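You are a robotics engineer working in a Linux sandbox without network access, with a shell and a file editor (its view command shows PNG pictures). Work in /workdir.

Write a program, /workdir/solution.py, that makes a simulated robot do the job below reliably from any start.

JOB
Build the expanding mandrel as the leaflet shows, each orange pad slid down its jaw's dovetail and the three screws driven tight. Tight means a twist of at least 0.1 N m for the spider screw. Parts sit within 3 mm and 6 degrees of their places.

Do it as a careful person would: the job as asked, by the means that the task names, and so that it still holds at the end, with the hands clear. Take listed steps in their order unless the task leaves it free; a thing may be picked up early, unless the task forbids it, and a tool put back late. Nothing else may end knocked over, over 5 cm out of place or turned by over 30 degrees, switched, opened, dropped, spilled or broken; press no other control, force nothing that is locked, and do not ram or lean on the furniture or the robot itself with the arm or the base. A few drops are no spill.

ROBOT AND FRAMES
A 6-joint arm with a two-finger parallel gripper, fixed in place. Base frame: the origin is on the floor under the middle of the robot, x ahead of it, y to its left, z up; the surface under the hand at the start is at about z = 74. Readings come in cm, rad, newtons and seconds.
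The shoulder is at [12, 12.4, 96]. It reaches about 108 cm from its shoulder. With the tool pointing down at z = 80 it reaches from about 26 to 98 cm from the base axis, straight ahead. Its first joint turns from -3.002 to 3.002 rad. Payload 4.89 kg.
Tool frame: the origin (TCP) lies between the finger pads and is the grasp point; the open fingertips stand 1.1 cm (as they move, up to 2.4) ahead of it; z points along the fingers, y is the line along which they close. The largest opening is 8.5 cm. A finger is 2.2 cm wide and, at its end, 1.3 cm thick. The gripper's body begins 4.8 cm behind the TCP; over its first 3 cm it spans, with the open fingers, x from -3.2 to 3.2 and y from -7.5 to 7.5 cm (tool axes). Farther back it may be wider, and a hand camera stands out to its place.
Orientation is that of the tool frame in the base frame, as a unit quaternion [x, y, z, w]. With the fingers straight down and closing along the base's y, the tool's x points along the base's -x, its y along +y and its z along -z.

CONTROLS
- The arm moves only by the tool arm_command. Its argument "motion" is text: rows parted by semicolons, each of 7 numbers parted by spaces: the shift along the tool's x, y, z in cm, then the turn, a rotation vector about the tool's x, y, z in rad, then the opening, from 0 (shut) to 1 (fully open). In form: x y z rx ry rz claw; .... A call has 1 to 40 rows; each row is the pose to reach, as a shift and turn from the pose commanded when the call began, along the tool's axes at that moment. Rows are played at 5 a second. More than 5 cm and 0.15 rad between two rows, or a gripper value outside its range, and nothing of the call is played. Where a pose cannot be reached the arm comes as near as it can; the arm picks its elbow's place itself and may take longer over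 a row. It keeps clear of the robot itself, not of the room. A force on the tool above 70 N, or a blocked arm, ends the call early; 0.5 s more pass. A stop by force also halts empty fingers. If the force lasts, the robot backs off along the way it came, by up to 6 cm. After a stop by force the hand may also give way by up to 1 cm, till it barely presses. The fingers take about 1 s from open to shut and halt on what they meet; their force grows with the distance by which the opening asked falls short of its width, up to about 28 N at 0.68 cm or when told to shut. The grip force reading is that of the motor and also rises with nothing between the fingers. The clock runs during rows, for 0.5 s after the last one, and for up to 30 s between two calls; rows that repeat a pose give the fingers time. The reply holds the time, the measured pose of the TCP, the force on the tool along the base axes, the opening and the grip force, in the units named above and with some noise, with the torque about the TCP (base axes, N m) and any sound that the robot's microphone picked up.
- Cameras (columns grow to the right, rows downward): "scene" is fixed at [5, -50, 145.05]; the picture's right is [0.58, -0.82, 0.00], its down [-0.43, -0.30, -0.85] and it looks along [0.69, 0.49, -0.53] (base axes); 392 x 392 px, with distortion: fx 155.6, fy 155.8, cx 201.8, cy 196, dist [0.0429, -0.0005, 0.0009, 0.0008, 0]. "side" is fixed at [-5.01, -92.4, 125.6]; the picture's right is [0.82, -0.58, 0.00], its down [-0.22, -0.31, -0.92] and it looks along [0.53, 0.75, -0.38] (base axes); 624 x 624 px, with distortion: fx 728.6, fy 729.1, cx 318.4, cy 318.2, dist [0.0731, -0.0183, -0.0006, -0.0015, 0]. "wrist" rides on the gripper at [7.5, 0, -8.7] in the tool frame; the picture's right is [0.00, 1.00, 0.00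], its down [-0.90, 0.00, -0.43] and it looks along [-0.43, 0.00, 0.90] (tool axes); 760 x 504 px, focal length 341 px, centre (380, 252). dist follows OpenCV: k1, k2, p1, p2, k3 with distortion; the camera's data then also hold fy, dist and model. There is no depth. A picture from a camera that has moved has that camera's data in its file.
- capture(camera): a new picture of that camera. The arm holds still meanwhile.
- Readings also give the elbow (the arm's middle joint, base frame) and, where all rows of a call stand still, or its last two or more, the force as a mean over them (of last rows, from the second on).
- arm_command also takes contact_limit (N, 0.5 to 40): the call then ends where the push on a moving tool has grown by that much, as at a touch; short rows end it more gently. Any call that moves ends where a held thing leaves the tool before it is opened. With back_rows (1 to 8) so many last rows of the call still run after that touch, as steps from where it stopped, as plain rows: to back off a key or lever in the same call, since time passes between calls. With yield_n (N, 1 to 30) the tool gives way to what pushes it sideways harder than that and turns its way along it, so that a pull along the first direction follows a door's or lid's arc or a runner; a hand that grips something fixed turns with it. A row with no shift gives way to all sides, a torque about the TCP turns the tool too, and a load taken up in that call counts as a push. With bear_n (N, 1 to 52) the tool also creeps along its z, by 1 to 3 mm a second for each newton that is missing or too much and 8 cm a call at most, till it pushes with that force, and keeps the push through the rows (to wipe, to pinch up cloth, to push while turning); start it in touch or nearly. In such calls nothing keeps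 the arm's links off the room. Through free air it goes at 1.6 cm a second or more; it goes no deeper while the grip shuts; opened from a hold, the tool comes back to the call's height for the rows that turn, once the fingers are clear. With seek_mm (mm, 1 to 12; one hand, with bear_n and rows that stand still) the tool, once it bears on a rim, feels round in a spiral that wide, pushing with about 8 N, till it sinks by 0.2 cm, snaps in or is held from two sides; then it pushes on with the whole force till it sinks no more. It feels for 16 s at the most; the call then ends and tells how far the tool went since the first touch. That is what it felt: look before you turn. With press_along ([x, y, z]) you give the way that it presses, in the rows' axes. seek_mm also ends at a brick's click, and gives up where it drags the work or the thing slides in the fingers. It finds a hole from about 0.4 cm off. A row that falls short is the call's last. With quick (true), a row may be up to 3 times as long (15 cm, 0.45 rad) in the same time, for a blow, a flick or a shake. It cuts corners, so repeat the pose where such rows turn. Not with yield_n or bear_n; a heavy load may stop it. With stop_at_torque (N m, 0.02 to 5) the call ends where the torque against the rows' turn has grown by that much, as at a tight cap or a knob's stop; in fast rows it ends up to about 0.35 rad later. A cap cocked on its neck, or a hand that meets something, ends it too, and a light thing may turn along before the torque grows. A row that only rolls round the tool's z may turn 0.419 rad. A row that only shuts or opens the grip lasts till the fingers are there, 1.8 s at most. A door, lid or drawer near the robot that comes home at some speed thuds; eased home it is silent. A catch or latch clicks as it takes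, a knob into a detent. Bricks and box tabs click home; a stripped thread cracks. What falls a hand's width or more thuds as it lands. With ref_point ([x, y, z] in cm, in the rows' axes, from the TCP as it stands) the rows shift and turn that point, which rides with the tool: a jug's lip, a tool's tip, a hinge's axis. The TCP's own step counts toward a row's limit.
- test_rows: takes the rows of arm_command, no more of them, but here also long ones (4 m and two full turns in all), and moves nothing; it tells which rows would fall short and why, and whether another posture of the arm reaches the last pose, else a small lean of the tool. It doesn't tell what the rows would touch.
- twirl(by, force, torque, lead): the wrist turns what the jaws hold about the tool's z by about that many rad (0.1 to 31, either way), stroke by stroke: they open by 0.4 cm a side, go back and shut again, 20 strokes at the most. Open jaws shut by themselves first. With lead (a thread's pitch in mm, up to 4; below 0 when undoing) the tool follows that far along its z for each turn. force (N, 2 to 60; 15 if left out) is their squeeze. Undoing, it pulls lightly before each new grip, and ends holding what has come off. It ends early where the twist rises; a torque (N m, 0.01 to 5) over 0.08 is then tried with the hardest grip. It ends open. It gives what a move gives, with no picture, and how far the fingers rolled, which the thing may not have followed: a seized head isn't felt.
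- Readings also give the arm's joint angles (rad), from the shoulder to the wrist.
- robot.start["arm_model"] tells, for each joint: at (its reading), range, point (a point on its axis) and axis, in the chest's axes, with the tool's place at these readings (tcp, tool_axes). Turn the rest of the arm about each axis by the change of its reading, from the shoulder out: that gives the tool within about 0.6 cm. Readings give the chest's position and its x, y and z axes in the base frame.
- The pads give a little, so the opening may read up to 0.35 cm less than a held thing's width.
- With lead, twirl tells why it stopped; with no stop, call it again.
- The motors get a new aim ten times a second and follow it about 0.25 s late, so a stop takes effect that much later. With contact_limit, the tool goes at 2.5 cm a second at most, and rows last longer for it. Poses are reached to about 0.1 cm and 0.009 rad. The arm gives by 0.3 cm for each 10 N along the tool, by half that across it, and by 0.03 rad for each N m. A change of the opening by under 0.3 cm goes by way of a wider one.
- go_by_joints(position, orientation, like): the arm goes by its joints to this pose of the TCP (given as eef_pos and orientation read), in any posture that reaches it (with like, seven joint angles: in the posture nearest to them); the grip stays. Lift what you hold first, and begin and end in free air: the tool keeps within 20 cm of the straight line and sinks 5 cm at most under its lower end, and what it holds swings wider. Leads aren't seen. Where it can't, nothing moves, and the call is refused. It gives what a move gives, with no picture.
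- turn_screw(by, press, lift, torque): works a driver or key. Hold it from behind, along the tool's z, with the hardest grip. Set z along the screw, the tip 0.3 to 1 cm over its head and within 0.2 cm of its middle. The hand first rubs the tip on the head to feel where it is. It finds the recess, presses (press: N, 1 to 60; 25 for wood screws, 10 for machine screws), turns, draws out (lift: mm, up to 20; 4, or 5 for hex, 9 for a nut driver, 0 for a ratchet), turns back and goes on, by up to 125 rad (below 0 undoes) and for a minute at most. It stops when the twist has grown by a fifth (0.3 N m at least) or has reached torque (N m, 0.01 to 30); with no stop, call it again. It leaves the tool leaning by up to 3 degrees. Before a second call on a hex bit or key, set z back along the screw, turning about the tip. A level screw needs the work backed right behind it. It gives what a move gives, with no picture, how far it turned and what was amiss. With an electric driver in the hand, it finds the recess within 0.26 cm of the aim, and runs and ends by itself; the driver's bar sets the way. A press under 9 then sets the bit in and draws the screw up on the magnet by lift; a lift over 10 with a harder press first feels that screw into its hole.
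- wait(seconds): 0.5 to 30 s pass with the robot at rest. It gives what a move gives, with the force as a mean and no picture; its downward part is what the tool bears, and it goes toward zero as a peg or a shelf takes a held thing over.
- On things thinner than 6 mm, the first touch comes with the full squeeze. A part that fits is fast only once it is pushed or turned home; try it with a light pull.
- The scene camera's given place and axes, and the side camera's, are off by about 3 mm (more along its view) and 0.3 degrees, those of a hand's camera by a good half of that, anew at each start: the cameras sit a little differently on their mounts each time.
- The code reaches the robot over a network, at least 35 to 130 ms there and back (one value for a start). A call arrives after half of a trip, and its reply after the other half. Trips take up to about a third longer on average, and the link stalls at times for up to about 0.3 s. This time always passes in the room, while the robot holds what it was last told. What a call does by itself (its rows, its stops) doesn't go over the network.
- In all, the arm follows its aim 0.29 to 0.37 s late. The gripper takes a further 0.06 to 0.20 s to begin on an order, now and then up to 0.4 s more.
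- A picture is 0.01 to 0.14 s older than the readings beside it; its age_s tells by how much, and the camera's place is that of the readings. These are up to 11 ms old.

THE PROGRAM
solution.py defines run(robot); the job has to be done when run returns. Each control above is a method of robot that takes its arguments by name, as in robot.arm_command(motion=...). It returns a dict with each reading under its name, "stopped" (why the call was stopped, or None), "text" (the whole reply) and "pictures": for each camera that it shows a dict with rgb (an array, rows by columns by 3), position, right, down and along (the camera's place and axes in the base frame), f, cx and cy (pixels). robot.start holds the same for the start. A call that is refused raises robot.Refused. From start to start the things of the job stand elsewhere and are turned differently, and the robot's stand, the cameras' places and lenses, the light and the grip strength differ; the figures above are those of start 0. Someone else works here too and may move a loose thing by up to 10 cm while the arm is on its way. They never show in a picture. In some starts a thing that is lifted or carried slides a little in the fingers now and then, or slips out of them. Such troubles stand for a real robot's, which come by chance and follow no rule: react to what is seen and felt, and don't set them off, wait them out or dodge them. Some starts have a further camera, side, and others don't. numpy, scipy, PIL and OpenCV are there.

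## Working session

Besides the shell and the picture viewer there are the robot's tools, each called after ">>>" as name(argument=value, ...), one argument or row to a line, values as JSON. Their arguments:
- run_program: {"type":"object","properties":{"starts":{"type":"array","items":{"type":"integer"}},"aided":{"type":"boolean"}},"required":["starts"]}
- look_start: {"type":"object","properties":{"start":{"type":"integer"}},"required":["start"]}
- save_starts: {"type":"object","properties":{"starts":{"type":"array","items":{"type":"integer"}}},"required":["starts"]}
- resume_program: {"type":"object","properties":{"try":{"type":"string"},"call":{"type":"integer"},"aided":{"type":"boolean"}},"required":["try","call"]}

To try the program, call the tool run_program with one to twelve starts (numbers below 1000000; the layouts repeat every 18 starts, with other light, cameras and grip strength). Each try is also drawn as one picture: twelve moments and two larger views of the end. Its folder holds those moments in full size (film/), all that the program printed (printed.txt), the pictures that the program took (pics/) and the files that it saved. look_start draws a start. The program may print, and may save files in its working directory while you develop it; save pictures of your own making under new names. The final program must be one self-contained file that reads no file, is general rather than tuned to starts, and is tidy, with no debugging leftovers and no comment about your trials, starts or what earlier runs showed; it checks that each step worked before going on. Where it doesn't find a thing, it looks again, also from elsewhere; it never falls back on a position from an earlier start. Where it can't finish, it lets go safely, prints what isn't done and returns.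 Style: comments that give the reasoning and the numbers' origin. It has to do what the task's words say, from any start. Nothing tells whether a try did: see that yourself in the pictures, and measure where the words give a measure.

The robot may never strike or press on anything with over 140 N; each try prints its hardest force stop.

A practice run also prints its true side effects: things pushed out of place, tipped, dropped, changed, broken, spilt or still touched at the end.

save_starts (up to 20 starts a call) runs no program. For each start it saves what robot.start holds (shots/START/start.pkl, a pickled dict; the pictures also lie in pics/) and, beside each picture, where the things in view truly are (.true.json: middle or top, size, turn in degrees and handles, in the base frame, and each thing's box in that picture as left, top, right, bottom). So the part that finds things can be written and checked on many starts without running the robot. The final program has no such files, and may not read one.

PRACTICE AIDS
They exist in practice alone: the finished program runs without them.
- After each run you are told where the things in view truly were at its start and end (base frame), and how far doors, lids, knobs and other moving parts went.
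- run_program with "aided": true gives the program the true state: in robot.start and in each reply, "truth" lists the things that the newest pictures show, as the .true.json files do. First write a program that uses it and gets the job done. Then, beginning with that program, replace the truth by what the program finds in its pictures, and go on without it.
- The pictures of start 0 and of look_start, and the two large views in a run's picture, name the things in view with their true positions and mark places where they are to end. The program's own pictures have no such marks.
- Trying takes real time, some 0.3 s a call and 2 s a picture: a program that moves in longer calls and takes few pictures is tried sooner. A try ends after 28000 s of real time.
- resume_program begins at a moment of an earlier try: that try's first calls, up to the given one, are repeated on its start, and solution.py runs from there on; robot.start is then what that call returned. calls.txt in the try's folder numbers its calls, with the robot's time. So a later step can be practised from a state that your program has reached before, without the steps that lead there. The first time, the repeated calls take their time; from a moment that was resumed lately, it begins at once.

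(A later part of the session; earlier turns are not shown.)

```bash
cd /workdir; ls; wc -l src/*; cat build.sh
```

```text
body.py
build.sh
lib2.py
lib3.py
lib_motion.py
pics
runs
shots
solution.py
src
start0
tmp
xlib.py
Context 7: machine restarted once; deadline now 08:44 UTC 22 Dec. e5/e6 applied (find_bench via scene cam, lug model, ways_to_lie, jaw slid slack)
tmp/inject.py appended to dev build = random drops (stress test). Run 029
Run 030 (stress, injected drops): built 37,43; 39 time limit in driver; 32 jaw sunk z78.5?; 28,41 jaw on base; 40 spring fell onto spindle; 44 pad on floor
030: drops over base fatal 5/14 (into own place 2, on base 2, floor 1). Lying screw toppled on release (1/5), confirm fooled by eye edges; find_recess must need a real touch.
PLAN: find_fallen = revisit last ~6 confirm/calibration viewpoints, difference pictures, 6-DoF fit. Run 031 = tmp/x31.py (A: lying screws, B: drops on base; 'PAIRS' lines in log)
    96 src/00_head.py
   244 src/10_shapes.py
   312 src/20_vision.py
   255 src/30_world.py
   163 src/40_arm.py
   248 src/50_plan.py
   577 src/60_job.py
    81 src/dev.py
  1976 total
#!/bin/sh
cd /workdir; cat src/[0-8]*.py > solution.py; [ "$1" = dev ] && cat src/dev.py >> solution.py; python3 -c "import ast;ast.parse(open('solution.py').read())"; wc -l solution.py
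```

```bash
cd /workdir; cat src/00_head.py src/10_shapes.py
```

```text
"""Build the expanding mandrel: spring, six jaws, six pads, cone, spider, three screws.

The wrist camera finds every thing by matching a solid model of it to the picture. The same
solids serve to plan grasps and paths that keep clear of the neighbours. Each part is looked at
again just before it is gripped, is lowered into its place by feel, and is checked in a picture.

Lengths are in cm, angles in rad, forces in N. A pose is a 4 x 4 matrix in the robot's base frame.
"""
import heapq
from collections import namedtuple
from functools import lru_cache
from itertools import product

import cv2
import numpy as np
from scipy.spatial import ConvexHull
from scipy.spatial.transform import Rotation

TABLE = 74.0  # height of the work surface, as the task gives it
EX, EY, UP = np.eye(3)


class Failure(Exception):
    """A step that can't be finished."""


# ---------------------------------------------------------------------------------------------
# Poses
# ---------------------------------------------------------------------------------------------

def unit(v):
    return v / (np.linalg.norm(v, axis=-1, keepdims=True) + 1e-12)


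def wrap(angle):
    return (angle + np.pi) % (2 * np.pi) - np.pi


def turn(vector):
    """The matrix of a rotation vector."""
    return cv2.Rodrigues(np.asarray(vector, float))[0]


def turn_vector(matrix):
    return Rotation.from_matrix(matrix).as_rotvec()


def pose(position=(0, 0, 0), axes=np.eye(3)):
    matrix = np.eye(4)
    matrix[:3, :3], matrix[:3, 3] = axes, position
    return matrix


def level(x, y, z, yaw=0.0):
    """The pose at a point that is turned about the vertical alone."""
    return pose((x, y, z), turn(yaw * UP))


def spins(frame, count):
    """Copies of a pose, evenly turned round its own z axis."""
    return [frame @ level(0, 0, 0, 2 * np.pi * k / count) for k in range(count)]


def shifted(frame, shift):
    return pose(frame[:3, 3] + shift, frame[:3, :3])


def inverse(frame):
    return pose(-frame[:3, :3].T @ frame[:3, 3], frame[:3, :3].T)


def apply(frame, points):
    return np.asarray(points, float) @ frame[:3, :3].T + frame[:3, 3]


def distance(a, b):
    """The level distance between the origins of two poses."""
    return np.linalg.norm(a[:2, 3] - b[:2, 3])


def tool_axes(yaw, pitch=0.0):
    """Fingers down with the camera toward `yaw`; `pitch` swings them away from the camera."""
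    return turn(yaw * UP) @ np.diag([1.0, -1.0, -1.0]) @ turn(-pitch * EY)


def tool_angles(frame):
    """The yaw and pitch of a tool pose whose fingers close along a level line."""
    yaw = np.arctan2(frame[0, 1], -frame[1, 1])
    return yaw, np.arctan2(-frame[:2, 2] @ (np.cos(yaw), np.sin(yaw)), -frame[2, 2])


def angle_between(a, b):
    """By how much two poses are turned against each other."""
    return np.arccos(np.clip((np.trace(a[:3, :3].T @ b[:3, :3]) - 1) / 2, -1, 1))


# ---------------------------------------------------------------------------------------------
# Solid models. The sizes were measured on the parts, by close pictures and by touch.
# ---------------------------------------------------------------------------------------------

def box(x0, x1, y0, y1, z0, z1):
    return np.array(list(product((x0, x1), (y0, y1), (z0, z1))), float)


def prism(outline, z0, z1):
    return np.array([(x, y, z) for x, y in outline for z in (z0, z1)], float)


def circle(radius, z, x=0.0, y=0.0, sides=20):
    angles = 2 * np.pi * np.arange(sides) / sides
    radius *= 1 + (np.pi / sides) ** 2 / 3  # so that the polygon has that radius on average
    return np.column_stack([x + radius * np.cos(angles), y + radius * np.sin(angles),
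                            np.full(sides, z)])


def cylinder(radius, z0, z1, x=0.0, y=0.0, sides=20):
    return np.vstack([circle(radius, z, x, y, sides) for z in (z0, z1)])


def around(points, count, start=0.0):
    """Copies of the points, evenly spaced round the z axis."""
    return [points @ turn((start + 2 * np.pi * k / count) * UP).T for k in range(count)]


def line_samples(a, b, spacing):
    """Rows of point and direction along a line."""
    count = max(1, round(np.linalg.norm(b - a) / spacing))
    share = (np.arange(count)[:, None] + 0.5) / count
    return np.hstack([a + share * (b - a), np.tile(unit(b - a), (count, 1))])


class Shape:
    """A union of convex solids, each given by its corners, with its origin under its middle.

    marks:  closed lines on its faces that show in a picture, such as the rims of holes.
    vague:  solids that take up room but whose edges and colour are no good for measuring.
    colour: its colour class (see View); if `shiny`, only faces that look up show it.
    spin:   the turn about its z after which it looks the same, 0 for a round thing.
    downs:  for each way in which it can lie, the rough direction that then points down.
    """

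    def __init__(self, solids, marks=(), vague=(), colour='grey', shiny=False,
                 spin=2 * np.pi, downs=(-UP,)):
        self.colour, self.shiny, self.spin = colour, shiny, spin
        self.solids = list(solids) + list(vague)
        self.corners = np.vstack(self.solids)
        self.middle = (self.corners.min(0) + self.corners.max(0)) / 2
        self.radius = np.linalg.norm(self.corners - self.middle, axis=1).max()
        spacing = np.clip(self.radius / 12, 0.1, 0.4)
        planes, faces, edges, skeleton = [], [], [], [self.corners]
        for index, corners in enumerate(self.solids):
            hull = ConvexHull(corners)
            skeleton += [samples[:, :3] for samples in self._edge_samples(hull, 0.7)]
            first = np.unique(hull.equations.round(4) + 0.0, axis=0, return_index=True)[1]
            planes.append(hull.equations[first])
            faces.append(self._face_numbers(index, planes[-1]))
            if index < len(solids):
                edges += self._edge_samples(hull, spacing)
        self.planes, self.skeleton = np.vstack(planes), np.vstack(skeleton)
        self.faces = np.unique(np.concatenate(faces), return_inverse=True)[1]
        self.starts = np.cumsum([0] + [len(p) for p in planes])
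        self.first_vague = self.starts[len(solids)]
        plain = sum(len(e) for e in edges)
        edges += [line_samples(a, b, spacing) for m in marks for a, b in zip(m, np.roll(m, 1, 0))]
        self.edges = np.vstack(edges)
        self.is_mark = np.arange(len(self.edges)) >= plain
        self.rests = [self._rest(unit(np.array(down, float))) for down in downs]

    @staticmethod
    def _face_numbers(index, planes):
        """One number for planes that coincide, and one for all facets of a rounded wall."""
        alike = (planes[:, :3] @ planes[:, :3].T > np.cos(0.35)).sum(1) > 1
        return [-1 - index if rounded else abs(hash(tuple(plane.round(3))))
                for plane, rounded in zip(planes, alike)]

    @staticmethod
    def _edge_samples(hull, spacing):
        samples = []
        for i, neighbours in enumerate(hull.neighbors):
            for k, j in enumerate(neighbours):
                if i < j and hull.equations[i, :3] @ hull.equations[j, :3] < 1 - 1e-6:
                    a, b = hull.points[np.delete(hull.simplices[i], k)]
                    samples.append(line_samples(a, b, spacing))
        return samples

    def _rest(self, down):
        """The pose in which it lies on z = 0 with the nearest flat of its hull down."""
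        flats = ConvexHull(self.corners).equations
        flat = flats[np.argmax(flats[:, :3] @ down)]
        axis = np.cross(flat[:3], -UP)
        axis = unit(axis) if np.linalg.norm(axis) > 1e-6 else EY
        axes = turn(axis * np.arccos(np.clip(-flat[2], -1, 1)))
        middle = axes @ self.middle if flat[2] > -0.99 else np.zeros(3)
        return pose((-middle[0], -middle[1], -flat[3]), axes)

    def cast(self, origin, rays):
        """For rays from one point: how many ray lengths to the surface, and which plane it is."""
        rate = (self.planes[:, :3] @ rays.T).astype(np.float32)
        rate[abs(rate) < 1e-9] = 1e-9
        reach = -(self.planes[:, :3] @ origin + self.planes[:, 3]).astype(np.float32)[:, None] / rate
        entry, leave = np.where(rate < 0, reach, -np.inf), np.where(rate > 0, reach, np.inf)
        depth, plane = np.full(len(rays), np.inf), np.full(len(rays), -1)
        for a, b in zip(self.starts, self.starts[1:]):
            near = entry[a:b].max(0)
            hit = (near < leave[a:b].min(0)) & (near < depth) & (near > 0)
            depth[hit], plane[hit] = near[hit], a + entry[a:b, hit].argmax(0)
        return depth, plane

    def clearance(self, points):
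        """A lower bound on each point's distance from the shape; negative inside it."""
        heights = self.planes[:, :3] @ points.T + self.planes[:, 3:]
        return np.maximum.reduceat(heights, self.starts[:-1]).min(0)


# Heights over the table and radii of the mandrel's base. Its x axis points at a post.
PLATE, RIM, POST, SPINDLE = 2.6, 3.27, 8.48, 10.7
POST_RADIUS = 7.0
JAW_RADIUS = 6.43  # a jaw's middle has play from 6.29 to 6.57 in its pocket
LEDGE = 0.8  # the step on a jaw on which its pad comes to rest
EYE = 0.6  # thickness of the spider's arms
HOLDER, BIT_TO_TOP = 6.9, 22.1  # height of the driver's block, and the driver's length


def _pad_solids():
    arc = [(np.sqrt(100 - y * y) - 9, y) for y in np.linspace(-2.1, 2.1, 7)]
    back = prism(arc + [(-0.3, 2.1), (-0.3, -2.1)], 0, 3.4)
    lip = prism([(-1, 0.51), (-1, 2.1), (-0.3, 2.1), (-0.3, 0.91)], 0, 3.4)
    return [back, lip, lip * (1, -1, 1)]


def _jaw_solids():
    body = np.array([(x, y, z) for x, z in ((-2.6, 0), (-1.64, 4.2), (1.36, 4.2), (1.36, 0))
                     for y in (-1.18, 1.18)])
    rail = np.array([(x, s * y, z) for s in (-1, 1) for x, y, z in (
        (1.36, 0.35, LEDGE), (2.05, 0.75, LEDGE), (1.36, 0.35, 3.5), (2.05, 0.75, 3.5),
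        (1.36, 0.15, 4.1), (1.85, 0.45, 4.1))])
    return [body, box(1.36, 2.6, -1.18, 1.18, 0, LEDGE), rail]


SHAPES = {
    'plate': Shape([cylinder(9.97, 0, PLATE, sides=60)], shiny=True, spin=0),
    'base': Shape(
        [cylinder(9.97, 0, PLATE, sides=60)] + around(cylinder(0.67, PLATE, POST, POST_RADIUS), 3),
        marks=around(circle(0.38, POST, POST_RADIUS), 3) + [circle(0.46, SPINDLE)],
        vague=[cylinder(0.68, PLATE, SPINDLE, sides=10),
               box(-1.35, 1.35, -12.45, 12.45, 0, 0.6), box(-0.65, 0.65, -11.9, 11.9, 0, 1)]  # lugs
        + around(box(3.4, 9.75, -1.55, 1.55, PLATE, RIM), 6, np.pi / 6), shiny=True),  # pockets
    'holder': Shape([box(-3.5, 3.5, -5.25, 5.25, 0, HOLDER)], marks=[circle(0.45, HOLDER)],
                    vague=[box(-1.3, 1.3, -7.7, 7.7, 0, 0.8)], colour='wood', spin=np.pi),
    'driver': Shape(
        [prism([(s * x, t * y) for x, y in ((2.2, 1.7), (1.9, 2.05)) for s in (-1, 1)
                for t in (-1, 1)], 12.0, BIT_TO_TOP - 0.15)],
        vague=[box(-3.2, 2.1, -0.6, 0.6, 9.6, 11.2), cylinder(1.3, 8.5, 12, sides=8),
               cylinder(0.35, 0, 8.5, sides=6)],  # bar, chuck and bit
        colour='yellow', downs=(-UP, EX)),  # lying on -x would push the bar's red end in
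    'leaflet': Shape([np.array([(x, y, z) for x, z in ((0, 0), (15, 27), (17, 27), (17, 0))
                                for y in (-21, 21)], float)]),
    'wall': Shape([box(18, 24, -70, 70, 0, 90)]),  # in the leaflet's frame: the bench's back
    'strip': Shape([box(-6.5, 6.5, -1.5, 1.5, 0, 1)], spin=np.pi),
    'spring': Shape([cylinder(1.22, 0, 1.8)], colour='green', spin=0, downs=(-UP, EX)),
    'jaw': Shape(_jaw_solids(), shiny=True, downs=(-UP, EY, -EY, -EX, (1, 0, 0.2), UP)),
    'pad': Shape(_pad_solids(), colour='orange', downs=(-UP, -EX, EX, EY)),
    'cone': Shape([np.vstack([circle(4.05, 0, sides=36), circle(4.5, 2.24, sides=36)]),
                   cylinder(1.8, 2.24, 4.0)], marks=[circle(0.75, 4.0)], shiny=True, spin=0),
    'spider': Shape(
        [cylinder(1.7, 0, 1.8)] + around(box(1, 6.6, -0.77, 0.77, 0, EYE), 3)
        + around(cylinder(0.95, 0, EYE, POST_RADIUS), 3),
        marks=[circle(0.76, 1.8)], colour='blue', spin=2 * np.pi / 3),
    'screw': Shape([np.vstack([cylinder(0.53, 1.4, 1.7), circle(0.42, 1.8)]),
                    cylinder(0.28, 0, 1.4)], spin=0, downs=(-UP, (1, 0, -0.2))),
}

FULLY_OPEN = 8.5
GAPS = (0, 1.1, 2.4, 3.4, 4.2, 6, 7.3, FULLY_OPEN)


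def tip_depth(gap):
    """How far the fingertips stand ahead of the TCP; the fingers swing back as they open."""
    return np.interp(gap, GAPS, (2.38, 2.43, 2.4, 2.31, 2.22, 1.87, 1.53, 1.1))


@lru_cache(maxsize=None)
def hand_shape(gap):
    """The gripper at an opening, in the tool frame."""
    half, tip = gap / 2, tip_depth(gap)
    link = np.interp(gap, GAPS, (-0.25, -0.44, -0.75, -1.05, -1.35, -2.1, -2.8, -3.5))
    finger = [box(-1.1, 1.1, half, half + 0.65, tip - 0.6, tip),
              box(-1.1, 1.1, half, half + 1.3, tip - 3.8, tip - 0.6),
              box(-1.3, 1.3, half + 0.3, half + 3.2, -5, tip - 3.3),
              box(-1.95, 1.95, half, half + 1.6, -5, tip - 3.75),
              box(-0.5, 0.5, half + 2.4, half + 3.95, -5, link)]
    body = [box(-1, 1, -7.5, 7.5, -9.5, -4.8), box(-0.7, 0.7, 5.9, 7.5, -4.8, -3.5),
            box(-0.7, 0.7, -7.5, -5.9, -4.8, -3.5), box(-3.2, 3.2, -3.8, 3.8, -10, -4.8),
            cylinder(4, -20, -10, sides=8), box(-5.5, -3, -1.8, 1.8, -12, -8.4),
            box(3, 10, -2.3, 2.3, -13, -8.4)]  # the last is the camera
    return Shape(finger + [solid * (1, -1, 1) for solid in finger] + body)


class Thing:
    """A shape at a pose. `sight` tells how well it was seen, `tries` how often it was tackled."""

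    def __init__(self, kind, frame, shape=None):
        self.kind, self.pose, self.shape = kind, frame, shape or SHAPES[kind]
        self.sight, self.tries = 0.0, 0

    @property
    def middle(self):
        return apply(self.pose, self.shape.middle)

    @property
    def rest(self):
        """The number of the way in which it lies; 0 is upright."""
        return np.argmax([rest[2, :3] @ self.pose[2, :3] - 0.3 * (k == 0)
                          for k, rest in enumerate(self.shape.rests)])

    def at(self, frame):
        return Thing(self.kind, frame, self.shape)

    def cast(self, origin, rays):
        return self.shape.cast(apply(inverse(self.pose), origin), rays @ self.pose[:3, :3])

    def shows_colour(self, plane):
        """Which of these planes (-1: none) are sure to show the colour of the shape."""
        rise = self.shape.planes[:, :3] @ self.pose[2, :3]
        return (plane >= 0) & (plane < self.shape.first_vague) & (
            (rise[plane] > 0.9) | (not self.shape.shiny))


def hidden(things, eye, points):
    """Which of the points lie behind one of the things, as seen from the eye."""
    rays, behind = points - eye, np.zeros(len(points), bool)
    directions = unit(rays)
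    for thing in things:
        toward = thing.middle - eye
        near = toward @ toward - (directions @ toward) ** 2 < thing.shape.radius ** 2
        if near.any():
            behind[near] |= thing.cast(eye, rays[near])[0] < 0.996
    return behind
```

```bash
cd /workdir; cat src/20_vision.py
```

```text
# ---------------------------------------------------------------------------------------------
# Pictures, and models matched to them
# ---------------------------------------------------------------------------------------------

ON_TABLE = np.eye(6)[:, [0, 1, 5]]  # of shift and turn, what is open to a thing that lies flat


def camera_pose(picture):
    axes = np.column_stack([picture['right'], picture['down'], picture['along']])
    return pose(picture['position'], Rotation.from_matrix(axes).as_matrix())


class Camera:
    """A camera's lens at a pose. `free` marks the pixels that the hand doesn't hide."""

    def __init__(self, picture, frame, free=None):
        self.f, self.centre = picture['f'], np.array([picture['cx'], picture['cy']])
        self.size = np.array(picture['rgb'].shape[1::-1])
        self.free = np.pad(np.ones(self.size[::-1] - 2, bool), 1) if free is None else free
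        self.position, self.axes = frame[:3, 3], frame[:3, :3]

    def project(self, points):
        local = (points - self.position) @ self.axes
        return self.centre + self.f * local[..., :2] / np.maximum(local[..., 2:], 0.5)

    def rays(self, pixels):
        flat = (np.asarray(pixels, float) - self.centre) / self.f
        return np.concatenate([flat, np.ones_like(flat[..., :1])], -1) @ self.axes.T

    def on_plane(self, pixels, z):
        rays = self.rays(pixels)
        return self.position + rays * (z - self.position[2]) / np.minimum(rays[..., 2:], -0.05)

    def shows(self, points):
        """Which points fall on free pixels; those at the border are not free."""
        pixels = np.clip(self.project(points), 0, self.size - 1).astype(int)
        return self.free[pixels[..., 1], pixels[..., 0]]

    def scale(self, points):
        """Pixels to the cm at these points."""
        return self.f / np.maximum(np.linalg.norm(points - self.position, axis=-1), 1.0)

    def pixel_grid(self, step=1):
        return np.dstack(np.meshgrid(*[np.arange(step / 2, n, step) for n in self.size]))

    def unhidden(self, hand):
        """The pixels that are more than 8 px from the hand and 4 px from the border."""
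        pixels = self.pixel_grid(4)
        plane = hand.cast(self.position, self.rays(pixels.reshape(-1, 2)))[1]
        free = cv2.erode(np.uint8(plane.reshape(pixels.shape[:2]) < 0), np.ones((5, 5)))
        free[[0, -1]] = free[:, [0, -1]] = 0
        return cv2.resize(free, tuple(map(int, self.size)), interpolation=cv2.INTER_NEAREST) > 0


def log_colours(rgb):
    """Lightness, warmth (red against blue) and greenness. As logs, they only shift with the light."""
    red, green, blue = np.log(cv2.GaussianBlur(np.float32(rgb), (0, 0), 0.8) + 4).transpose(2, 0, 1)
    return green, red - blue, green - (red + blue) / 2


class View(Camera):
    """A picture with its camera, and its pixels sorted into colour classes."""

    def __init__(self, picture, tint, free=None, mount_error=np.zeros(6)):
        self.given = camera_pose(picture)
        super().__init__(picture, self.given, free)
        self.correct(mount_error)
        self.rgb = cv2.GaussianBlur(picture['rgb'].astype(np.float32), (0, 0), 0.5)
        classes = self._sort_colours(*log_colours(picture['rgb']), tint)
        self.classes = {name: mask & self.free for name, mask in classes.items()}

    def correct(self, mount_error):
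        """Allow for the shift and turn by which the camera sits off its given place."""
        frame = self.given @ pose(mount_error[:3], turn(mount_error[3:]))
        self.position, self.axes = frame[:3, 3], frame[:3, :3]

    def _sort_colours(self, light, warm, green, tint):
        """Colours are taken against the table's own, so the camera's cast drops out."""
        tan = (abs(warm - tint) < 0.09) & (abs(green) < 0.1) & (light > 3.7) & self.free

        def against_table(values, usual):
            """The values less those of the table nearby; lamps tint it unevenly."""
            typical = np.median(values[tan]) if tan.mean() > 0.01 else usual
            small = [cv2.GaussianBlur(cv2.resize(a.astype(np.float32), None, fx=1 / 8, fy=1 / 8,
                                                 interpolation=cv2.INTER_AREA), (0, 0), 5)
                     for a in ((values - typical) * tan, tan)]
            return values - typical - cv2.resize(small[0] / (small[1] + 0.02), values.shape[::-1])

        lit = self.rgb.max(2) > 23  # darker pixels are too grainy to have a colour
        warm, green = against_table(warm, tint), against_table(green, 0.0)
        self.warm, self.light = warm, against_table(light, np.median(light))
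        # The spring is hollow and open between its coils, so its outline is filled in.
        coils = cv2.morphologyEx(np.uint8((green > 0.16) & (warm < 0.1) & lit), cv2.MORPH_CLOSE,
                                 np.ones((5, 5)))
        for outline in cv2.findContours(coils, cv2.RETR_EXTERNAL, cv2.CHAIN_APPROX_SIMPLE)[0]:
            cv2.fillConvexPoly(coils, cv2.convexHull(outline), 1)
        plain = coils == 0
        # Typical warmth against the table: steel -0.3, spider -0.8, pads 1.2, the block 0.4.
        return {
            'table': plain & (abs(warm) < 0.1) & (abs(green) < 0.05) & (abs(self.light + 0.1) < 0.6),
            'grey': plain & (warm < -0.11) & (warm > -0.6) & (abs(green) < 0.13),
            'blue': (warm < -0.55) & (green < 0.15) & (self.light > -0.5),
            'green': ~plain,
            'orange': (warm > 0.6) & (green < -0.05),
            'wood': (warm > 0.15) & (warm < 0.9) & (green > -0.05) & (green < 0.16) & lit,
            'yellow': (warm > 0.7) & (green > 0.16) & lit,
        }

    @staticmethod
    def sample(image, pixels, method=cv2.INTER_LINEAR):
        grid = (pixels - 0.5).astype(np.float32).reshape(len(pixels), -1, 2)
        values = cv2.remap(np.asarray(image, np.float32), grid, None, method)
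        return values.reshape(pixels.shape[:-1] + image.shape[2:])

    def cover(self, things, margin=0.0):
        """The pixels that the things cover, with a margin in cm."""
        mask = np.zeros(self.rgb.shape[:2], np.uint8)
        for thing in things:
            width = max(1, round(2 * margin * self.scale(thing.middle)))
            for corners in thing.shape.solids:
                pixels = np.clip(self.project(apply(thing.pose, corners)) - 0.5, -8000, 8000)
                outline = cv2.convexHull(np.round(pixels).astype(np.int32))
                cv2.fillConvexPoly(mask, outline, 1)
                cv2.polylines(mask, [outline], True, 1, min(width, 60))
        return mask > 0


def seen_edges(view, thing, others=()):
    """Points and directions on those edges of the thing that this view shows plainly."""
    shape = thing.shape
    points, along = apply(thing.pose, shape.edges[:, :3]), shape.edges[:, 3:] @ thing.pose[:3, :3].T
    keep = view.shows(points) & ~hidden((thing, *others), view.position, points)
    points, along, is_mark = points[keep], along[keep], shape.is_mark[keep]
    pixels = view.project(points)
    tangent = view.project(points + 0.01 * along) - pixels
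    normal = unit(tangent[:, ::-1] * (-1, 1))
    # An edge is plain if it bounds the coloured area, or parts two faces that are both 3 px wide.
    probes = pixels + np.array([-3, -0.4, 0.4, 3])[:, None, None] * normal
    plane = thing.cast(view.position, view.rays(probes.reshape(-1, 2)))[1].reshape(4, -1)
    face, coloured = np.where(plane < 0, -1, shape.faces[plane]), thing.shows_colour(plane)
    wide = (face[0] == face[1]) & (face[2] == face[3]) & (face[1] != face[2])
    bounds = (coloured[0] == coloured[1]) & (coloured[2] == coloured[3]) & (coloured[1] != coloured[2])
    keep = (wide | bounds | is_mark) & (np.linalg.norm(tangent, axis=1) > 0.003 * view.scale(thing.middle))
    return points[keep], normal[keep], (bounds | is_mark)[keep]


def match_edges(view, points, normal, reach):
    """How many px along its normal the picture's edge lies from each point, and how strong."""
    offsets = np.arange(-reach - 0.5, reach + 0.51, 0.25)
    side = normal[:, ::-1] * (-1, 1)
    pixels = (view.project(points)[:, None, None] + offsets[:, None, None] * normal[:, None, None]
              + np.array([-1, 0, 1])[:, None] * side[:, None, None])
    profile = view.sample(view.rgb, pixels, cv2.INTER_CUBIC).mean(2)
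    slope, offsets = np.linalg.norm(profile[:, 4:] - profile[:, :-4], axis=2), offsets[2:-2]
    before, here, after = slope[:, :-2], slope[:, 1:-1], slope[:, 2:]
    peaks = here * (here >= before) * (here > after) * np.exp(-(offsets[1:-1] / reach) ** 2)
    best = np.arange(len(points)), peaks.argmax(1)
    before, here, after = before[best], here[best], after[best]
    between = np.clip((before - after) / np.minimum(2 * (before + after - 2 * here), -1e-6), -1, 1)
    # Grain makes steps of up to 4 grey levels a pixel; from 20 on an edge counts in full.
    strength = np.clip((here - 4) / 16, 0, 1) * (peaks[best] > 0)
    return offsets[1:-1][best[1]] + 0.25 * between, strength


def edge_equations(view, thing, reach, others):
    """Misses in px, their weights, and their rates with a motion of the thing or the camera."""
    points, normal, sure = seen_edges(view, thing, others)
    if not len(points):
        return np.zeros(0), np.zeros(0), np.zeros((0, 6)), np.zeros((0, 6)), np.zeros(0)
    miss, strength = match_edges(view, points, normal, reach)
    local = (points - view.position) @ view.axes
    rate = np.column_stack([normal, -(normal * local[:, :2]).sum(1) / local[:, 2]])
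    rate *= view.f / local[:, 2:]
    world = rate @ view.axes.T
    worth = np.where(sure, 1.0, 0.35)
    return (miss, strength * worth, np.hstack([world, np.cross(points - thing.middle, world)]),
            -np.hstack([rate, np.cross(local, rate)]), worth)


def robust_solve(rates, miss, weight, reach, stiffness, offset=0.0):
    """Least squares that discount outliers; `stiffness` holds `offset` + result near zero."""
    step = np.zeros(rates.shape[1])
    for k in range(8):
        spread = max(0.35, reach / (1 + k))
        trust = weight / (1 + ((miss - rates @ step) / spread) ** 2)
        step = np.linalg.solve(rates.T @ (rates * trust[:, None]) + np.diag(stiffness),
                               rates.T @ (trust * miss) - stiffness * offset)
    return step


def moved(thing, motion):
    """The thing's pose after a shift and a turn about its middle."""
    return pose(thing.middle + motion[:3], turn(motion[3:])) @ shifted(thing.pose, -thing.middle)


def all_equations(views, thing, reach, others):
    return map(np.concatenate, zip(*[edge_equations(view, thing, reach, others) for view in views]))


def fit(views, thing, reach, others=(), freedom=ON_TABLE):
    """Move the thing, by about `reach` cm at most, onto the edges that the pictures show.

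    Returns the share of its edges that are then borne out.
    """
    wide = max(2.0, reach * max(view.scale(thing.middle) for view in views))
    for px in (wide, max(2.0, wide * 0.6), max(1.5, wide * 0.3), 1.5):
        miss, weight, rates, _, worth = all_equations(views, thing, px, others)
        if len(miss) < 8:
            return 0.0
        step = robust_solve(rates @ freedom, miss, weight, px, np.full(freedom.shape[1], 20.0))
        thing.pose = moved(thing, freedom @ step)
    return (weight * (abs(miss - rates @ freedom @ step) < 1)).sum() / worth.sum()


def calibrate(views, base, others, error):
    """The camera's mounting error, with the base's pose, from views of it from several sides."""
    # The mount is good to about 2 mm and 0.2 degrees; an edge to about 1 px.
    stiffness = np.r_[np.ones(3), np.full(3, 1 / 0.2 ** 2), np.full(3, 1 / 0.0035 ** 2)]
    for px in (7, 5, 3, 2, 1.5, 1.5):
        miss, weight, rates, camera, _ = all_equations(views, base, px, others)
        step = robust_solve(np.hstack([rates @ ON_TABLE, camera]), miss, weight, px, stiffness,
                            np.r_[np.zeros(3), error])
        base.pose, error = moved(base, ON_TABLE @ step[:3]), error + step[3:]
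        for view in views:
            view.correct(error)
    return error


def plane_grid(middle, half, count):
    """A square of points on the level through `middle`; rows run along y, columns along x."""
    steps = np.linspace(-half, half, count)
    return middle + steps[None, :, None] * EX + steps[:, None, None] * EY


def footprint(view, thing, grid):
    """Where on the grid the thing appears at all, and where it is sure to show its colour."""
    plane = thing.cast(view.position, grid.reshape(-1, 3) - view.position)[1].reshape(grid.shape[:2])
    return plane >= 0, thing.shows_colour(plane), plane


def agreement(view, thing, evidence):
    """Of the area where the thing should show its colour, the shares that bear it out, that speak
    against it and that can't tell (evidence 1, -1 and 0); and that colour's share round about."""
    grid = plane_grid(thing.middle, thing.shape.radius * 1.3 + 0.3, 44)
    whole, sure, _ = footprint(view, thing, grid)
    seen = view.sample(evidence, view.project(grid), cv2.INTER_NEAREST)
    inner, outer = (cv2.dilate(whole.astype(np.uint8), np.ones((n, n))) > 0 for n in (3, 7))
    return [part[area].sum() / max(area.sum(), 1) for part, area in (
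        (seen == 1, sure), (seen == -1, sure), (seen == 0, sure), (seen == 1, outer & ~inner))]


def unevenness(view, thing, grid, known):
    """How much the picture's colour varies within each face of the thing, and round it."""
    plane = footprint(view, thing, grid)[2]
    face = np.where(plane < 0, 0, thing.shape.faces[plane] + 1)[known]
    pixels = view.project(grid)
    total = 0.0
    for image, weight in ((view.light, 1.0), (view.warm, 3.0)):
        values = view.sample(image, pixels)[known]
        means = np.bincount(face, values) / np.maximum(np.bincount(face), 1)
        total += weight * abs(values - means[face]).mean()
    return total


def search(view, kind, near, span, evidence, others=()):
    """The pose on the table, within `span` of a point, in which that kind best explains the view.

    Every way of lying and every turn is slid over the colour evidence; the best few are fitted
    to the edges, and the one whose faces then part the picture most cleanly is returned.
    """
    shape = SHAPES[kind]
    cell, size = shape.radius / 13, 16
    spread = int(np.ceil(span / cell))
    candidates = []
    for lying in shape.rests:
        height = TABLE + apply(lying, shape.middle)[2]
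        middle = np.array([*near[:2], height])
        grid = plane_grid(middle, size * cell, 2 * size + 1)
        area = view.project(plane_grid(middle, (size + spread) * cell, 2 * (size + spread) + 1))
        seen = view.sample(evidence, area)
        period = shape.spin if abs(lying[2, 2]) > 0.99 else 2 * np.pi
        for yaw in np.arange(0, max(period, 0.1), np.pi / 18):
            thing = Thing(kind, level(0, 0, TABLE, yaw) @ lying)
            thing.pose = shifted(thing.pose, middle - thing.middle)
            whole, sure, _ = footprint(view, thing, grid)
            band = (cv2.dilate(whole.astype(np.uint8), np.ones((5, 5))) > 0) & ~whole
            gain = np.float32(sure + 0.6 * (whole & ~sure) - 0.5 * band)
            score = (cv2.matchTemplate(np.maximum(seen, 0), gain, cv2.TM_CCORR)
                     + cv2.matchTemplate(np.minimum(seen, 0), np.float32(sure), cv2.TM_CCORR))
            _, best, _, (i, j) = cv2.minMaxLoc(score)
            thing.pose = shifted(thing.pose, np.array([i - spread, j - spread, 0]) * cell)
            candidates.append((best, thing))
    candidates.sort(key=lambda c: -c[0])
    top, distinct = candidates[0][0], []
    for score, thing in candidates:
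        if score > 0.7 * top and len(distinct) < 10 and not any(
                t.rest == thing.rest and angle_between(t.pose, thing.pose) < 0.45
                for t in distinct):
            distinct.append(thing)
    if not distinct:
        return None, 0.0
    grid = plane_grid(distinct[0].middle, shape.radius * 1.2, 64)
    known = view.sample(abs(evidence), view.project(grid), cv2.INTER_NEAREST) == 1
    if known.sum() < 200:
        return None, 0.0
    support = np.array([fit([view], thing, 2 * cell, others) for thing in distinct])
    uneven = np.array([unevenness(view, thing, grid, known) for thing in distinct])
    # Parts are laid out upright, so another way of lying has to do clearly better.
    merit = support - 2 * np.log(uneven) - [0.15 * (thing.rest > 0) for thing in distinct]
    return distinct[merit.argmax()], support[merit.argmax()]
```

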